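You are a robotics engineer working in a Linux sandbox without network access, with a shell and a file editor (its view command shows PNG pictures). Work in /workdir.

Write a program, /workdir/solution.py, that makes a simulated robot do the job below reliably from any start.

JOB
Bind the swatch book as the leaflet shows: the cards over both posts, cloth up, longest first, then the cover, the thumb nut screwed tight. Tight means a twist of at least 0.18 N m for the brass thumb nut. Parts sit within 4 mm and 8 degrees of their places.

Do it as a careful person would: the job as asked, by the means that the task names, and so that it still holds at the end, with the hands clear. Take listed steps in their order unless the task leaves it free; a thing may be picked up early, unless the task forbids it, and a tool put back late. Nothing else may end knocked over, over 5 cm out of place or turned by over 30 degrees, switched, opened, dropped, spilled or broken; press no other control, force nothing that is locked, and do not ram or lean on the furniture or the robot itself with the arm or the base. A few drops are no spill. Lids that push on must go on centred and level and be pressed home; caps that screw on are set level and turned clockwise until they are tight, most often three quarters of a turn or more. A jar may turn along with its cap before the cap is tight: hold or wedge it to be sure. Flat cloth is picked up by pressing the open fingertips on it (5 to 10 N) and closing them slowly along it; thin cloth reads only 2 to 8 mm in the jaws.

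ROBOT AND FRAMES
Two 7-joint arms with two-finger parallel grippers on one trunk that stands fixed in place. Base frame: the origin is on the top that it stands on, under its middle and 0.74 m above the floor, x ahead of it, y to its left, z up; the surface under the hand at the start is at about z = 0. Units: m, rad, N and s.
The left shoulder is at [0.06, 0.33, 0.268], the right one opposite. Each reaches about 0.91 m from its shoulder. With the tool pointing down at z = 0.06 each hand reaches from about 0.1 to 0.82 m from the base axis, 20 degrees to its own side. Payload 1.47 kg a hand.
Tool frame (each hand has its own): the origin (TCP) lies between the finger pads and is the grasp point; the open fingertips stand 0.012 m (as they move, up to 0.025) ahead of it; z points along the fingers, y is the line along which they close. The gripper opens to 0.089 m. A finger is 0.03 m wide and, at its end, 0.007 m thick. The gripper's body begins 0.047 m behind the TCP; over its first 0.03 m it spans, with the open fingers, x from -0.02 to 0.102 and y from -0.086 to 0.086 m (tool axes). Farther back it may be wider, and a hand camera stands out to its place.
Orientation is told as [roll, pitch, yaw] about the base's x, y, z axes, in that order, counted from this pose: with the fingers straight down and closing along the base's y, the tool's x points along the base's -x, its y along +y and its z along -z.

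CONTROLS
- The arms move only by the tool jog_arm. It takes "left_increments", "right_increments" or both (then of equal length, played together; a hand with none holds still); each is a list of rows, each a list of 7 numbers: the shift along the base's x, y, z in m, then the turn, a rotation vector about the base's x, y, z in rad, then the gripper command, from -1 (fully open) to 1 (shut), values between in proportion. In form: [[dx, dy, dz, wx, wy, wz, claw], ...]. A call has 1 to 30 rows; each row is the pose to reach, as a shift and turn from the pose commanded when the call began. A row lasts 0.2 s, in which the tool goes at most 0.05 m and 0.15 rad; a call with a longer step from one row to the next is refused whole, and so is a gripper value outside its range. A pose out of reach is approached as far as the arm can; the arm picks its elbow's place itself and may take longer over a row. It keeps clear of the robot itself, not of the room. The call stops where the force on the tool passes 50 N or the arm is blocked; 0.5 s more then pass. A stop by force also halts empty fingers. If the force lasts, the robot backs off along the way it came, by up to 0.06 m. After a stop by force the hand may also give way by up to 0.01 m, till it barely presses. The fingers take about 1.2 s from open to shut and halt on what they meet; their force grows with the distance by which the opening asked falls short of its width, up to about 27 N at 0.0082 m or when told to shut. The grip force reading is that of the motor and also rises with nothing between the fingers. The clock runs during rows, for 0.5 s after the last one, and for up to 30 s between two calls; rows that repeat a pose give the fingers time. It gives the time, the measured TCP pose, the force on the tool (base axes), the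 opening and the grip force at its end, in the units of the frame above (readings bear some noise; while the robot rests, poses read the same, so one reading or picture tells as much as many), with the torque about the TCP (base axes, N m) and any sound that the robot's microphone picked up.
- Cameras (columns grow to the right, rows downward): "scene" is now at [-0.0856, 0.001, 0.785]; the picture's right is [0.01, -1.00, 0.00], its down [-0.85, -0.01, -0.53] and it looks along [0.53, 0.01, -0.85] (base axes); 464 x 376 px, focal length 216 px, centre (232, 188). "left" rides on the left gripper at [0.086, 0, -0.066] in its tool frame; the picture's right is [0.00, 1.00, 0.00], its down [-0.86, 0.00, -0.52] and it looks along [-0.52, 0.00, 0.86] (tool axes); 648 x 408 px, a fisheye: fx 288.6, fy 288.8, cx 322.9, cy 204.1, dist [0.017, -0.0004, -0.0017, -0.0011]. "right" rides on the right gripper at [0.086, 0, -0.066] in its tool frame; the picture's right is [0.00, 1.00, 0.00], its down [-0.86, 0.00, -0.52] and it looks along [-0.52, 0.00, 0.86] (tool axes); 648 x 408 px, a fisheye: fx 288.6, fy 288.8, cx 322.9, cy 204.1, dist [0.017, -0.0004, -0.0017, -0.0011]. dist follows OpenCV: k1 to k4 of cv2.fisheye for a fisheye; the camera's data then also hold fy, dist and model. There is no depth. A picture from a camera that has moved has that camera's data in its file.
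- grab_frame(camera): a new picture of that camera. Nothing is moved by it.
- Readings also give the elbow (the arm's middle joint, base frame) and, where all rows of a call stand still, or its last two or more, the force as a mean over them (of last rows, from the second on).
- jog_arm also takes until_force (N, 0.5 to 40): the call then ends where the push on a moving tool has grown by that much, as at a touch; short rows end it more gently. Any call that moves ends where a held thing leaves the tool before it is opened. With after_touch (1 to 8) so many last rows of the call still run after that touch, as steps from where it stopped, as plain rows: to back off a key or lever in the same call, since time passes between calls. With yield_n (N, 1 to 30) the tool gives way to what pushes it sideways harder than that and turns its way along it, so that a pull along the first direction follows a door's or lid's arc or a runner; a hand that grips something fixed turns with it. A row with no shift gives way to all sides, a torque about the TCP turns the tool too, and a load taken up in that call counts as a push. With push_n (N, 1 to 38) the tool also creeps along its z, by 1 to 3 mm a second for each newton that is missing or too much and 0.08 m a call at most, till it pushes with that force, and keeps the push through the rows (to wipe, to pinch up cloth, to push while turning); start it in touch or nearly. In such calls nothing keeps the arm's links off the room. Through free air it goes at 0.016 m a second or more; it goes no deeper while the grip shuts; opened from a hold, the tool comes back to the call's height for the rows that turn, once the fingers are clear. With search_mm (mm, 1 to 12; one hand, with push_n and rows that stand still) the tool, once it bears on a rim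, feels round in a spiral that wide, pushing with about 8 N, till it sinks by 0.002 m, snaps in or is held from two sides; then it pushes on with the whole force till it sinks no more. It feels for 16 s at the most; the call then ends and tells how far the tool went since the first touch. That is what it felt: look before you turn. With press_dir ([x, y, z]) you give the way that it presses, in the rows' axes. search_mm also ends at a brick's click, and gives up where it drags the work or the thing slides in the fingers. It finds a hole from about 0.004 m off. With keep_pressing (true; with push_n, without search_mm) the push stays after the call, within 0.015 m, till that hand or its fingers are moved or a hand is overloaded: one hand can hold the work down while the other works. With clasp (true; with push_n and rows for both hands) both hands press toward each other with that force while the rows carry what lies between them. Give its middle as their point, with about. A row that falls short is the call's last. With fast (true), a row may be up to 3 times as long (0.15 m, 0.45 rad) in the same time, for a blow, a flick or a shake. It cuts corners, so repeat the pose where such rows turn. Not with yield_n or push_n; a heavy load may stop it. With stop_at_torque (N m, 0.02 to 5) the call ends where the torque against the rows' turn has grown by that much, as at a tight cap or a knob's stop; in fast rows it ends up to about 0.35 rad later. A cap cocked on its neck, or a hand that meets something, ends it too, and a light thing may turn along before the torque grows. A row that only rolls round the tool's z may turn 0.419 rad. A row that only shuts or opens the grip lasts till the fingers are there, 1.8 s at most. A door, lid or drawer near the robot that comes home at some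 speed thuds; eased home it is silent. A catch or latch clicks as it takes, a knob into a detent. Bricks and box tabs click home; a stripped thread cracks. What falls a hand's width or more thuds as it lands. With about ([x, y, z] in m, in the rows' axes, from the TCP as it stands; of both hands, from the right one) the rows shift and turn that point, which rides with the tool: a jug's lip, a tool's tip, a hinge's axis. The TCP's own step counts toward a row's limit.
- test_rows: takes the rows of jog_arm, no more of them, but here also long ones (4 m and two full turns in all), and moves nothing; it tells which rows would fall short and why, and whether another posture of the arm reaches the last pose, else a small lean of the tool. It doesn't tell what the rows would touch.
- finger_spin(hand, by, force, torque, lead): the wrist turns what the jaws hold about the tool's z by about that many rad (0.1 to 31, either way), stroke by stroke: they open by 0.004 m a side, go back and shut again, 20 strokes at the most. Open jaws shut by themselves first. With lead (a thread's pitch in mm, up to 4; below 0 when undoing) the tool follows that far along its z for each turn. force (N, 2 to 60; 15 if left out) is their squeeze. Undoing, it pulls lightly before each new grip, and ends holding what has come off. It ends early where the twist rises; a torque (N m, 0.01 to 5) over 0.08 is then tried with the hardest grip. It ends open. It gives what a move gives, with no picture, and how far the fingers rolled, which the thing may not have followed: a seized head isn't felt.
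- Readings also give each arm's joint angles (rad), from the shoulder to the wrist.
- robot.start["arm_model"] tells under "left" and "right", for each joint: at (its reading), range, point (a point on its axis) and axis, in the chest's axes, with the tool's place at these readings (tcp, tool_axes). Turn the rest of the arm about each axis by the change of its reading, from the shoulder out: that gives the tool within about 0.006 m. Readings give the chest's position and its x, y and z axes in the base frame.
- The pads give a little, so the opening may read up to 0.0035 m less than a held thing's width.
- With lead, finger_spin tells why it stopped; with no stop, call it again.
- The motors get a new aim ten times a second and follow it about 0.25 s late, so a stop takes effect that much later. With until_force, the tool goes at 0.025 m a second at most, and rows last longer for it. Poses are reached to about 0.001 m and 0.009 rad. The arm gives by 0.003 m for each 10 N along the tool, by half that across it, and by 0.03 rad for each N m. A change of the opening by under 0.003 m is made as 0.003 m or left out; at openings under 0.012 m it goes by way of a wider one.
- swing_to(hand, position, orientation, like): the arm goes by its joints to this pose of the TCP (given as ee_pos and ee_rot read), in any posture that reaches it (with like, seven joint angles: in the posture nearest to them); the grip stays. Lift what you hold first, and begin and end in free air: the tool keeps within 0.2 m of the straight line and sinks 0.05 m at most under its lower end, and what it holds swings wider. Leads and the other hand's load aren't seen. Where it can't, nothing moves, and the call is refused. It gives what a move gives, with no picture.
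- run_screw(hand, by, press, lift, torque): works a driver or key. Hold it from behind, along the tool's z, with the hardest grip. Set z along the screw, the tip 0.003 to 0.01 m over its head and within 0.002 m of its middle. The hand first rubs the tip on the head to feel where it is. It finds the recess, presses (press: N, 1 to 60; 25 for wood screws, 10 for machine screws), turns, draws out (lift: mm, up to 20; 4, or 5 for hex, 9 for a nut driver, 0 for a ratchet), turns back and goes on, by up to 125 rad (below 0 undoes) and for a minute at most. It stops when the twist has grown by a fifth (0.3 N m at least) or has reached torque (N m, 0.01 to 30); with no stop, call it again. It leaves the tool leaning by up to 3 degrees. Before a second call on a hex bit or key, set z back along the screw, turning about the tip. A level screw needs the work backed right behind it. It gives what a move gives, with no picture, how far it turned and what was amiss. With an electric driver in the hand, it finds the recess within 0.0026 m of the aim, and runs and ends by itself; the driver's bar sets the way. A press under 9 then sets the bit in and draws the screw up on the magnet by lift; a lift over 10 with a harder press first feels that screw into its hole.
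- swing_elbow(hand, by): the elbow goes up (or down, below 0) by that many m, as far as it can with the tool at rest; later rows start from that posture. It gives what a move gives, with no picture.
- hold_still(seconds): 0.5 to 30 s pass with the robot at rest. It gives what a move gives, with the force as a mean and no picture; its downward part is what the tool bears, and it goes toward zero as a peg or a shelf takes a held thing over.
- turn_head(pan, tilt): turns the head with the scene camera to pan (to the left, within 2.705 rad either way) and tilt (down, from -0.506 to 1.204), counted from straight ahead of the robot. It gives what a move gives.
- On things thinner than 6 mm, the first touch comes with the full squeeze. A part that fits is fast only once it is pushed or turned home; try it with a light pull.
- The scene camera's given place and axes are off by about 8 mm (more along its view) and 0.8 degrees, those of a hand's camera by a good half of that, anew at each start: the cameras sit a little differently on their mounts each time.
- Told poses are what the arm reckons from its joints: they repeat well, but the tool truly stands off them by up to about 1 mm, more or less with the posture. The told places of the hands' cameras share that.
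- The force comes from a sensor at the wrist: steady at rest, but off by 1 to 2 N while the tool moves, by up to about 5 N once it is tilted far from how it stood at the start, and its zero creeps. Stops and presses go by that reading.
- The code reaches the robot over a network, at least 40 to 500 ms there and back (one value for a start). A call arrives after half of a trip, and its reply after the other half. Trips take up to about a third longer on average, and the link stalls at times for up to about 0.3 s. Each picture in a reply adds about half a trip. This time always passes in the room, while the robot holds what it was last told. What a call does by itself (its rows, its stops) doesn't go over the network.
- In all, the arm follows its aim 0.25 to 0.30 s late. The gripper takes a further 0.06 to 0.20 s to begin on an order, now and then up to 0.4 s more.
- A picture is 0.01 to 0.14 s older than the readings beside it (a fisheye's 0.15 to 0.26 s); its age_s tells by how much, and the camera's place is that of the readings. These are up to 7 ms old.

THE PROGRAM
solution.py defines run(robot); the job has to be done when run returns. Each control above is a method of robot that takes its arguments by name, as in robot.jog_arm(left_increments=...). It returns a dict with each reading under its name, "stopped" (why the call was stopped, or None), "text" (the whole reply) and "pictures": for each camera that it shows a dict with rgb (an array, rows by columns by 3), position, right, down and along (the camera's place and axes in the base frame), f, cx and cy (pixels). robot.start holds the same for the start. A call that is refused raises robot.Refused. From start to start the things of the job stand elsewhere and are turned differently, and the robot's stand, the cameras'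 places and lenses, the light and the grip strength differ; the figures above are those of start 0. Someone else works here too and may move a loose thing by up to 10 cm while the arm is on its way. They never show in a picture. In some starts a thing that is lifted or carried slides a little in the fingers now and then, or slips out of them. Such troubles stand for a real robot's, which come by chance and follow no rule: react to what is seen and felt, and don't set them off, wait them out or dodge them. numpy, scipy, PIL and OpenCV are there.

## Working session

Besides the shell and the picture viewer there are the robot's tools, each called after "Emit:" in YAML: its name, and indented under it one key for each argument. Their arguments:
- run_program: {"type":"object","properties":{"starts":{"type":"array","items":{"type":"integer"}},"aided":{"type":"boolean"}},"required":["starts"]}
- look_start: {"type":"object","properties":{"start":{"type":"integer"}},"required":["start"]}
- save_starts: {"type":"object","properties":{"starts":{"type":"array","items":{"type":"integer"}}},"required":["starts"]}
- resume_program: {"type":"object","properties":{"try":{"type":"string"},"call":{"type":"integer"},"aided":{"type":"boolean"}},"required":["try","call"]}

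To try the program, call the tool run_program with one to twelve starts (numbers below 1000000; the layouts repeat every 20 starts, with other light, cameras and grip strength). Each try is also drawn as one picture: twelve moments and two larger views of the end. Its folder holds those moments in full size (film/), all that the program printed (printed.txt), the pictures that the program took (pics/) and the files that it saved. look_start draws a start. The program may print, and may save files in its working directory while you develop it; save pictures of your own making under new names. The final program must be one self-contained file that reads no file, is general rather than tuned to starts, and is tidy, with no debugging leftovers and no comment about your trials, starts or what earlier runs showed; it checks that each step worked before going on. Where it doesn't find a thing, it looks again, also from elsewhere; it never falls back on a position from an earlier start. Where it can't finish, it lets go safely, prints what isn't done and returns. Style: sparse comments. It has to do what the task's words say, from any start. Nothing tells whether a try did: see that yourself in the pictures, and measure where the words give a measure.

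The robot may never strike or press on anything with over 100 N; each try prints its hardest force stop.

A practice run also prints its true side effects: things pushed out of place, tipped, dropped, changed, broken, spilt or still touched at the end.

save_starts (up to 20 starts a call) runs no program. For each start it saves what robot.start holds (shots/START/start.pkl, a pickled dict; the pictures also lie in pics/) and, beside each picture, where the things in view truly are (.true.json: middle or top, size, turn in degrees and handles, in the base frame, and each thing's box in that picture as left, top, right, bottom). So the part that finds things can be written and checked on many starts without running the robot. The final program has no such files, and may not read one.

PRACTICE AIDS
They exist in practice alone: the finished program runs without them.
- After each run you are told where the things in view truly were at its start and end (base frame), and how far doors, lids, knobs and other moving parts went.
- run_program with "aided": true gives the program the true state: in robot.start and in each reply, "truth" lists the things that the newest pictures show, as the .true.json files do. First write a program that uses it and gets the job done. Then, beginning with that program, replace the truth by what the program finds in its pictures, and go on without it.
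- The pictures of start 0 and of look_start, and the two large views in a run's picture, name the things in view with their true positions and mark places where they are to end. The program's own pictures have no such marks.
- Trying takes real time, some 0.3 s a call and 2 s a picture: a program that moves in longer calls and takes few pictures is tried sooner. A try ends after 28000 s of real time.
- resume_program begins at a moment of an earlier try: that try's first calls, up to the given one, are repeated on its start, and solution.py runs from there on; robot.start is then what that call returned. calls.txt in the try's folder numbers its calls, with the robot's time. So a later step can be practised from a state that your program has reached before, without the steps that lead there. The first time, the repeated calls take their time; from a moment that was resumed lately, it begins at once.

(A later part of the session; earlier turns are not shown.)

```bash
cd /workdir && ls runs && ls runs/010_start0 && cat mont.py && python3 -c "
import pickle
d=pickle.load(open('runs/010_start0/out.pkl','rb'))
for i,e in enumerate(d): print(i,e['tag'],e['what'],e['side'],[round(float(x),3) for x in e['pic']['position']])
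print(d[0]['pic'].keys()); print(d[0]['truth']); print(d[0]['last'].keys())
"
```

```text
002_start0
003_start0
004_start0
005_start0
006_start0
006_start1
006_start2
006_start3
007_start1
008_start1
009_start1
010_start0
010_start2
010_start4
010_start5
010_start6
010_start7
010_start8
010_start9
011_start0
011_start10
011_start11
011_start2
011_start4
011_start5
calls.txt
ev.txt
film
film.png
log.txt
out.pkl
pics
printed.txt
solution.py
import sys,glob
from PIL import Image, ImageDraw
def mont(fs,out,nc=3,scale=1):
    ims=[Image.open(f) for f in fs]; w,h=int(648*scale),int(408*scale)
    M=Image.new('RGB',(w*nc,h*((len(ims)+nc-1)//nc)))
    for i,(f,im) in enumerate(zip(fs,ims)):
        im=im.convert('RGB').resize((w,h),Image.LANCZOS); ImageDraw.Draw(im).text((3,3),f.split('/')[-1],fill=(0,255,0)); M.paste(im,((i%nc)*w,(i//nc)*h))
    M.save(out)
if __name__=='__main__':
    fs=[f for f in sorted(glob.glob(sys.argv[1]+'/pics/*.png')) if '/000_' not in f]
    a,b=(int(sys.argv[2]),int(sys.argv[3])) if len(sys.argv)>3 else (0,12)
    mont(fs[a:b if b else None],'v/m.png'); print(len(fs))
0 survey None left [0.293, 0.159, 0.326]
1 cal None left [0.273, 0.19, 0.206]
2 cal None left [0.333, 0.089, 0.206]
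3 cal None left [0.353, 0.034, 0.206]
4 cal None left [0.414, 0.004, 0.206]
5 survey None right [0.293, -0.081, 0.326]
6 cal None right [0.274, -0.111, 0.207]
7 cal None right [0.333, -0.011, 0.206]
8 cal None right [0.354, 0.045, 0.206]
9 cal None right [0.413, 0.075, 0.206]
10 above green swatch card left [0.298, 0.135, 0.201]
11 low green swatch card left [0.298, 0.135, 0.119]
12 lifted green swatch card left [0.299, 0.135, 0.196]
13 over green swatch card left [0.346, 0.04, 0.196]
14 down green swatch card left [0.347, 0.041, 0.126]
15 done green swatch card left [0.346, 0.04, 0.201]
16 above orange swatch card right [0.394, -0.141, 0.201]
17 low orange swatch card right [0.395, -0.141, 0.12]
18 lifted orange swatch card right [0.395, -0.141, 0.197]
19 over orange swatch card right [0.346, 0.04, 0.196]
20 down orange swatch card right [0.347, 0.04, 0.13]
21 done orange swatch card right [0.347, 0.039, 0.202]
22 above cream swatch card left [0.394, 0.305, 0.201]
23 low cream swatch card left [0.395, 0.305, 0.119]
24 lifted cream swatch card left [0.395, 0.305, 0.196]
25 over cream swatch card left [0.346, 0.04, 0.196]
26 down cream swatch card left [0.346, 0.04, 0.133]
27 done cream swatch card left [0.346, 0.041, 0.201]
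28 above blue swatch card left [0.265, 0.22, 0.201]
29 low blue swatch card left [0.265, 0.221, 0.119]
30 lifted blue swatch card left [0.265, 0.22, 0.196]
31 over blue swatch card left [0.346, 0.04, 0.195]
32 down blue swatch card left [0.346, 0.04, 0.137]
33 done blue swatch card left [0.346, 0.04, 0.201]
34 above yellow swatch card right [0.395, -0.056, 0.202]
35 low yellow swatch card right [0.395, -0.056, 0.121]
36 lifted yellow swatch card right [0.395, -0.056, 0.197]
37 over yellow swatch card right [0.346, 0.04, 0.197]
38 down yellow swatch card right [0.348, 0.039, 0.144]
39 done yellow swatch card right [0.347, 0.04, 0.202]
40 above purple swatch card left [0.393, 0.22, 0.201]
41 low purple swatch card left [0.393, 0.221, 0.119]
42 lifted purple swatch card left [0.393, 0.22, 0.196]
43 over purple swatch card left [0.345, 0.04, 0.196]
44 down purple swatch card left [0.347, 0.041, 0.145]
45 done purple swatch card left [0.346, 0.041, 0.201]
46 above teal swatch card right [0.233, -0.055, 0.202]
47 low teal swatch card right [0.232, -0.055, 0.119]
48 lifted teal swatch card right [0.232, -0.055, 0.197]
49 over teal swatch card right [0.346, 0.04, 0.196]
50 down teal swatch card right [0.346, 0.04, 0.15]
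51 done teal swatch card right [0.346, 0.04, 0.202]
52 above red swatch card left [0.22, 0.305, 0.201]
53 low red swatch card left [0.22, 0.306, 0.119]
54 lifted red swatch card left [0.22, 0.305, 0.196]
55 over red swatch card left [0.346, 0.04, 0.196]
56 down red swatch card left [0.346, 0.04, 0.152]
57 done red swatch card left [0.346, 0.04, 0.201]
58 above pink swatch card left [0.394, 0.135, 0.201]
59 low pink swatch card left [0.394, 0.136, 0.119]
60 lifted pink swatch card left [0.394, 0.135, 0.196]
61 over pink swatch card left [0.346, 0.04, 0.196]
62 down pink swatch card left [0.347, 0.041, 0.157]
63 done pink swatch card left [0.347, 0.04, 0.201]
64 above black book cover right [0.199, -0.14, 0.202]
65 low black book cover right [0.199, -0.14, 0.121]
66 lifted black book cover right [0.198, -0.141, 0.198]
67 over black book cover right [0.347, 0.04, 0.198]
68 down black book cover right [0.346, 0.04, 0.163]
69 done black book cover right [0.347, 0.04, 0.202]
70 above brass thumb nut right [0.274, -0.225, 0.202]
71 low brass thumb nut right [0.274, -0.225, 0.12]
72 lifted brass thumb nut right [0.274, -0.226, 0.197]
73 over brass thumb nut right [0.353, 0.039, 0.197]
74 down brass thumb nut right [0.354, 0.039, 0.18]
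75 done brass thumb nut right [0.354, 0.039, 0.202]
dict_keys(['position', 'right', 'down', 'along', 'f', 'cx', 'cy', 'fy', 'dist', 'model', 'age_s', 'rgb'])
{'green swatch card': {'name': 'green swatch card', 'centre': [0.332, 0.135, 0.038], 'size': [0.052, 0.152, 0.004], 'yaw': -90.0, 'tilt': 0, 'foot_top_z': [0.036, 0.04]}, 'orange swatch card': {'name': 'orange swatch card', 'centre': [0.434, -0.14, 0.038], 'size': [0.052, 0.141, 0.004], 'yaw': -90.0, 'tilt': 0, 'foot_top_z': [0.036, 0.04]}, 'cream swatch card': {'name': 'cream swatch card', 'centre': [0.439, 0.305, 0.038], 'size': [0.052, 0.13, 0.004], 'yaw': -90.0, 'tilt': 0, 'foot_top_z': [0.036, 0.04]}, 'blue swatch card': {'name': 'blue swatch card', 'centre': [0.315, 0.22, 0.038], 'size': [0.052, 0.119, 0.004], 'yaw': -90.0, 'tilt': 0, 'foot_top_z': [0.036, 0.04]}, 'yellow swatch card': {'name': 'yellow swatch card', 'centre': [0.45, -0.055, 0.038], 'size': [0.052, 0.108, 0.004], 'yaw': -90.0, 'tilt': 0, 'foot_top_z': [0.036, 0.04]}, 'purple swatch card': {'name': 'purple swatch card', 'centre': [0.455, 0.22, 0.038], 'size': [0.052, 0.097, 0.004], 'yaw': -90.0, 'tilt': 0, 'foot_top_z': [0.036, 0.04]}, 'teal swatch card': {'name': 'teal swatch card', 'centre': [0.299, -0.055, 0.038], 'size': [0.052, 0.086, 0.004], 'yaw': -90.0, 'tilt': 0, 'foot_top_z': [0.036, 0.04]}, 'red swatch card': {'name': 'red swatch card', 'centre': [0.293, 0.305, 0.038], 'size': [0.052, 0.075, 0.004], 'yaw': -90.0, 'tilt': 0, 'foot_top_z': [0.036, 0.04]}, 'pink swatch card': {'name': 'pink swatch card', 'centre': [0.472, 0.135, 0.038], 'size': [0.052, 0.064, 0.004], 'yaw': -90.0, 'tilt': 0, 'foot_top_z': [0.036, 0.04]}, 'black book cover': {'name': 'black book cover', 'centre': [0.282, -0.14, 0.04], 'size': [0.052, 0.052, 0.008], 'yaw':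 -90.0, 'tilt': 0, 'foot_top_z': [0.036, 0.044]}, 'brass thumb nut': {'name': 'brass thumb nut', 'centre': [0.36, -0.225, 0.035], 'size': [0.028, 0.028, 0.015], 'yaw': -90.0, 'tilt': 0, 'foot_top_z': [0.027, 0.042]}, 'swatch book back': {'name': 'swatch book back', 'centre': [0.38, 0.04, 0.061], 'size': [0.066, 0.168, 0.067], 'yaw': -90.0, 'tilt': 0, 'foot_top_z': [0.027, 0.094]}, 'swatch work board': {'name': 'swatch work board', 'centre': [0.38, 0.04, 0.018], 'size': [0.62, 0.268, 0.036], 'yaw': -90.0, 'tilt': 0, 'foot_top_z': [0.0, 0.036]}, 'swatch book leaflet': {'name': 'swatch book leaflet', 'centre': [0.635, 0.05, 0.133], 'size': [0.42, 0.193, 0.265], 'yaw': -89.0, 'tilt': 0, 'foot_top_z': [0.0, 0.265]}, 'sample basket': {'name': 'sample basket', 'centre': [0.52, 0.55, 0.03], 'size': [0.27, 0.25, 0.06], 'yaw': -90.0, 'tilt': 0, 'foot_top_z': [0.0, 0.06]}}
dict_keys(['stopped', 'text', 'time_s', 'left_ee_pos', 'left_ee_rot', 'left_force', 'left_mean force', 'left_wrist_torque', 'left_opening', 'left_finger_force', 'left_joint angles', 'left_elbow', 'right_ee_pos', 'right_ee_rot', 'right_force', 'right_mean force', 'right_wrist_torque', 'right_opening', 'right_finger_force', 'right_joint angles', 'right_elbow', "left joints allow a turn about the tool's z of", 'chest position', 'chest axes', 'head pan, tilt'])
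```

```bash
cd /workdir && cat > mp.py <<'E'
import sys,pickle
from PIL import Image, ImageDraw
def mont(items,out,nc=3,scale=1):
    w,h=int(648*scale),int(408*scale)
    M=Image.new('RGB',(w*nc,h*((len(items)+nc-1)//nc)))
    for i,(t,a) in enumerate(items):
        im=Image.fromarray(a).resize((w,h),Image.LANCZOS); ImageDraw.Draw(im).text((3,3),t,fill=(0,255,0)); M.paste(im,((i%nc)*w,(i//nc)*h))
    M.save(out)
if __name__=='__main__':
    d=pickle.load(open(sys.argv[1]+'/out.pkl','rb'))
    mont([('%d %s'%(int(i),d[int(i)]['tag']),d[int(i)]['pic']['rgb']) for i in sys.argv[2:]],'v/m.png',nc=2 if len(sys.argv)<=6 else 3)
E
python3 mp.py runs/010_start0 0 5 10 11 12 13 14 15 22
```

```text
(no output)
```

View /workdir/v/m.png

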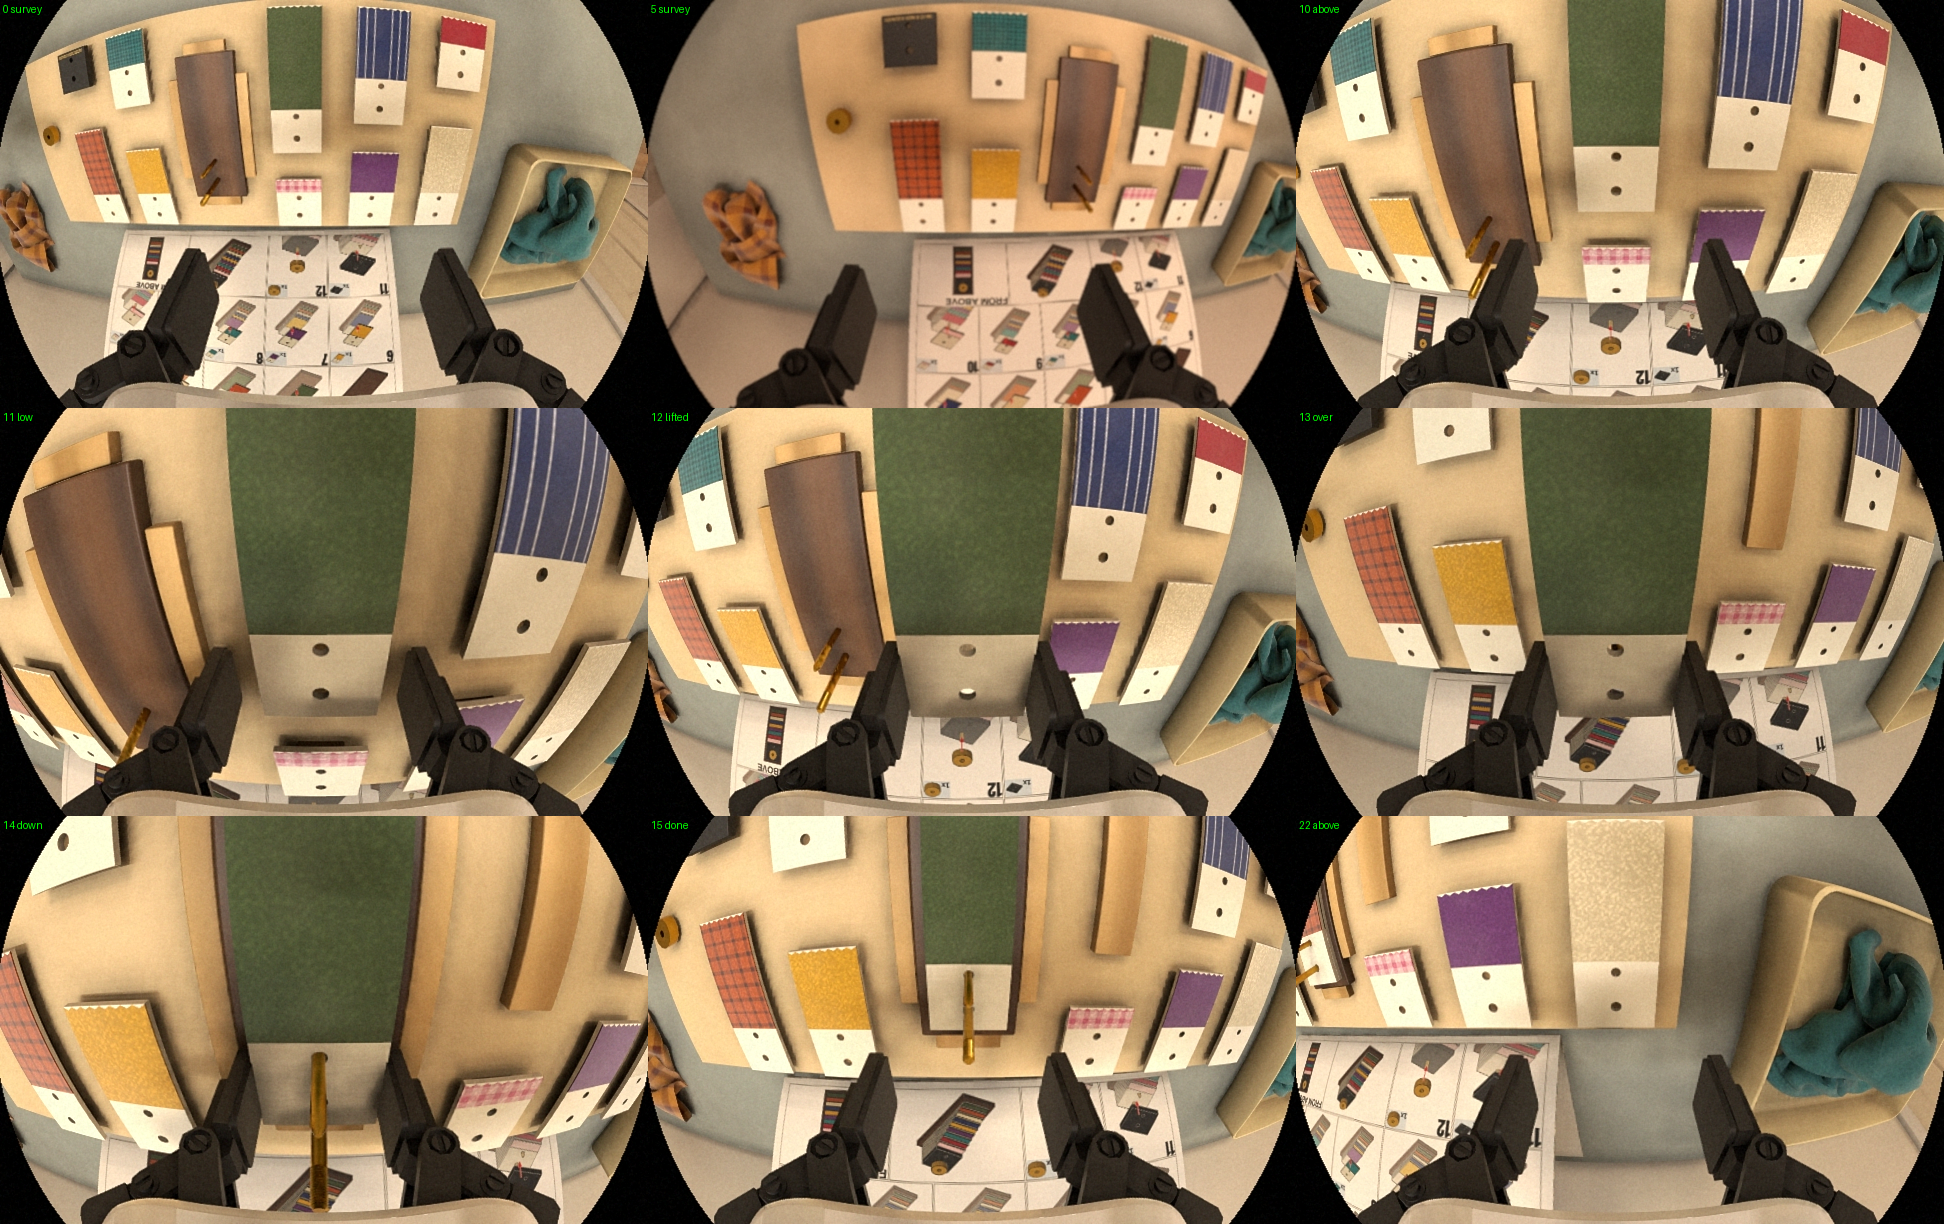

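```bash
cd /workdir && python3 -c "
import pickle
from mp import mont
it=[]
for s in (2,4,5,6,7,8):
    d=pickle.load(open('runs/010_start%d/out.pkl'%s,'rb'))
    for i in (0,5,25): it.append(('%d:%d %s'%(s,i,d[i]['tag']),d[i]['pic']['rgb']))
mont(it[:9],'v/m.png'); mont(it[9:],'v/m2.png')
"
```

```text
(no output)
```

View /workdir/v/m.png

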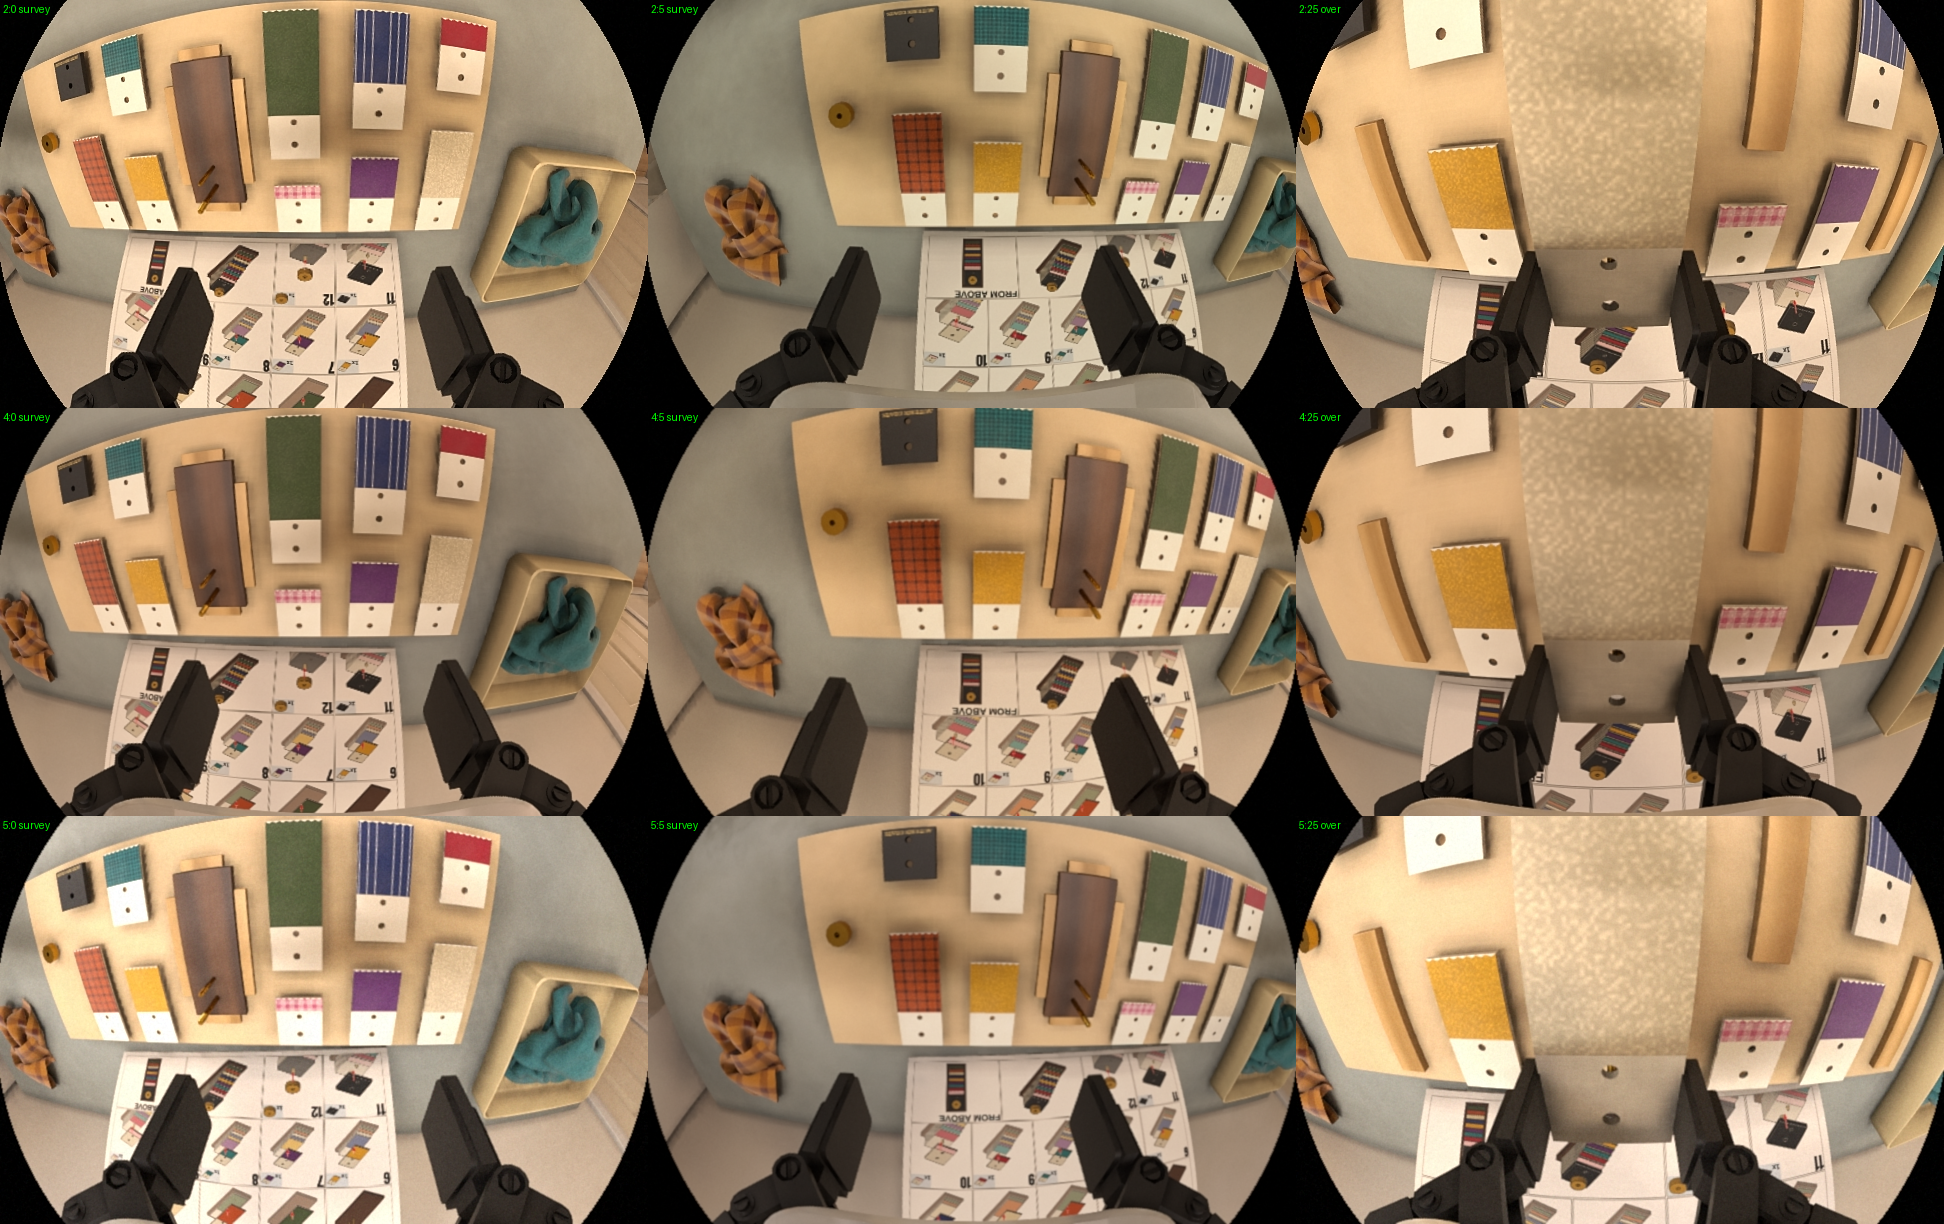

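View /workdir/v/m2.png

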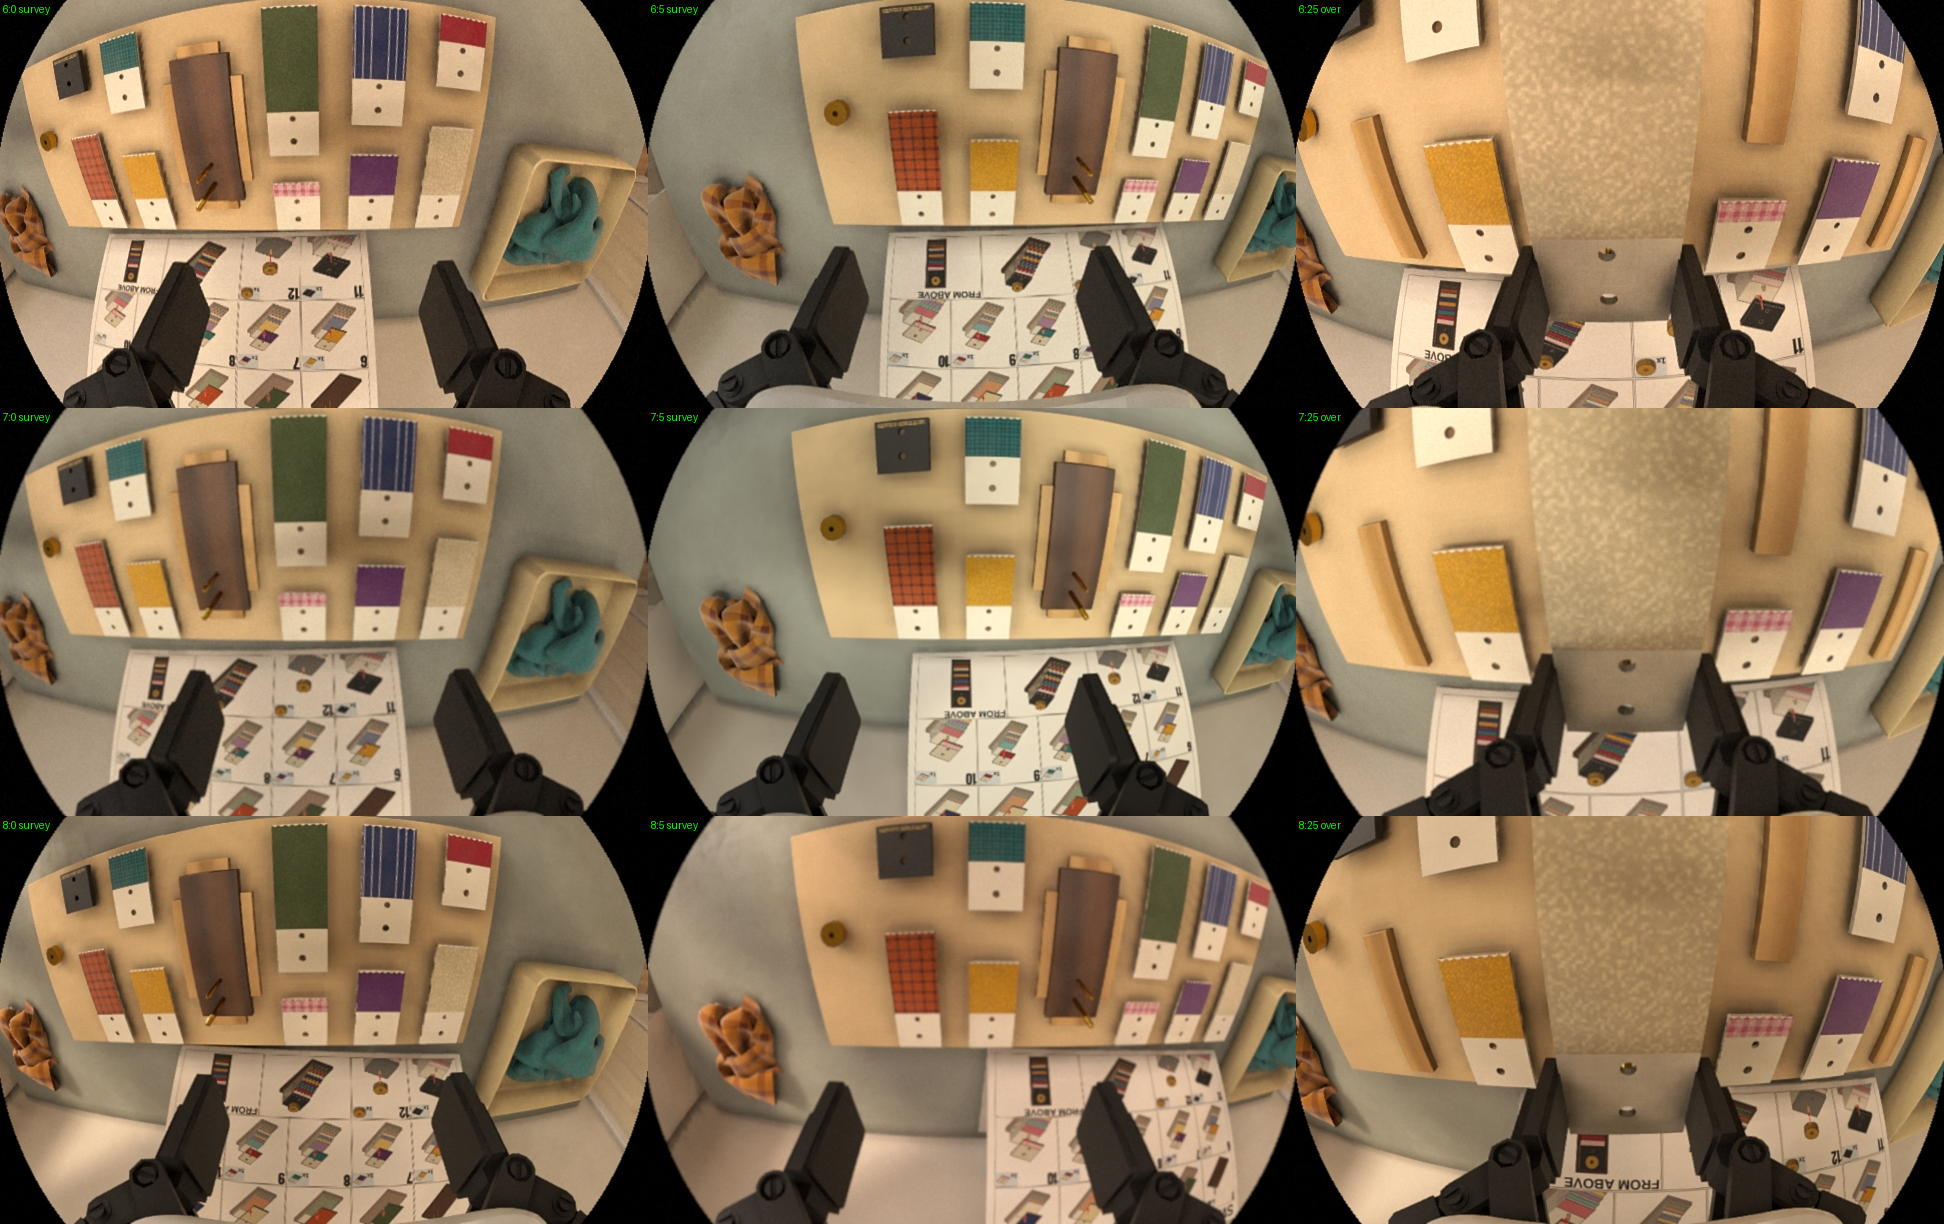

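```bash
cd /workdir && head -c 1200 runs/010_start0/calls.txt; ls runs/010_start0/pics | head -8; cat runs/010_start0/pics/*004*json | head -30; python3 -c "
import pickle,numpy as np
from PIL import Image
rows=[]
for s in (0,5):
    d=pickle.load(open('runs/010_start%d/out.pkl'%s,'rb'))
    for ids in ((64,66,67,69),(70,72,73,75)):
        r=[]
        for i in ids:
            a=d[i]['pic']['rgb']; y0=100 if i in(64,70,69,75) else 170
            r.append(np.array(Image.fromarray(a[y0:y0+200,204:444]).resize((480,400),Image.BICUBIC)))
        rows.append(np.hstack(r))
Image.fromarray(np.vstack(rows)).save('v/m.png')
"
```

```text
1 1.8 s jog_arm
2 4.1 s jog_arm
3 6.6 s jog_arm
4 7.0 s grab_frame
5 9.3 s jog_arm
6 9.7 s grab_frame
7 11.8 s jog_arm
8 12.1 s grab_frame
9 14.8 s jog_arm
10 15.1 s grab_frame
11 18.0 s jog_arm
12 18.4 s grab_frame
13 21.9 s jog_arm
14 24.4 s jog_arm
15 24.7 s grab_frame
16 27.0 s jog_arm
17 27.4 s grab_frame
18 29.4 s jog_arm
19 29.8 s grab_frame
20 32.5 s jog_arm
21 32.8 s grab_frame
22 35.7 s jog_arm
23 36.0 s grab_frame
24 39.5 s jog_arm
25 42.0 s jog_arm
26 42.4 s grab_frame
27 43.9 s jog_arm
28 45.6 s jog_arm
29 45.9 s grab_frame
30 48.2 s jog_arm
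31 49.5 s jog_arm
32 49.8 s grab_frame
33 51.7 s jog_arm
34 52.1 s grab_frame
35 53.4 s jog_arm
36 54.5 s jog_arm
37 55.5 s jog_arm
38 59.6 s jog_arm
39 59.9 s grab_frame
40 61.8 s jog_arm
41 63.1 s jog_arm
42 63.5 s grab_frame
43 66.5 s jog_arm
44 68.8 s jog_arm
45 69.2 s grab_frame
46 70.6 s jog_arm
47 72.3 s jog_arm
48 72.7 s grab_frame
49 75.0 s jog_arm
50 76.2 s jog_arm
51 76.6 s grab_frame
52 79.0 s jog_arm
53 79.4 s grab_frame
54 80.7 s jog_arm
55 81.7 s jog_arm
56 82.8 s jog_arm
57 86.6 s jog_arm
58 87.0 s grab_frame
59 88.9 s jog_arm
60 90.2 s jog_arm
61 90.5 s grab_frame
62 93.4 s jog_arm
63 95.5 s jog_arm
64 95.8 s grab_000_left.json
000_left.png
000_right.json
000_right.png
000_scene.json
000_scene.png
005_left.json
005_left.pngcat: 'runs/010_start0/pics/*004*json': No such file or directory
```

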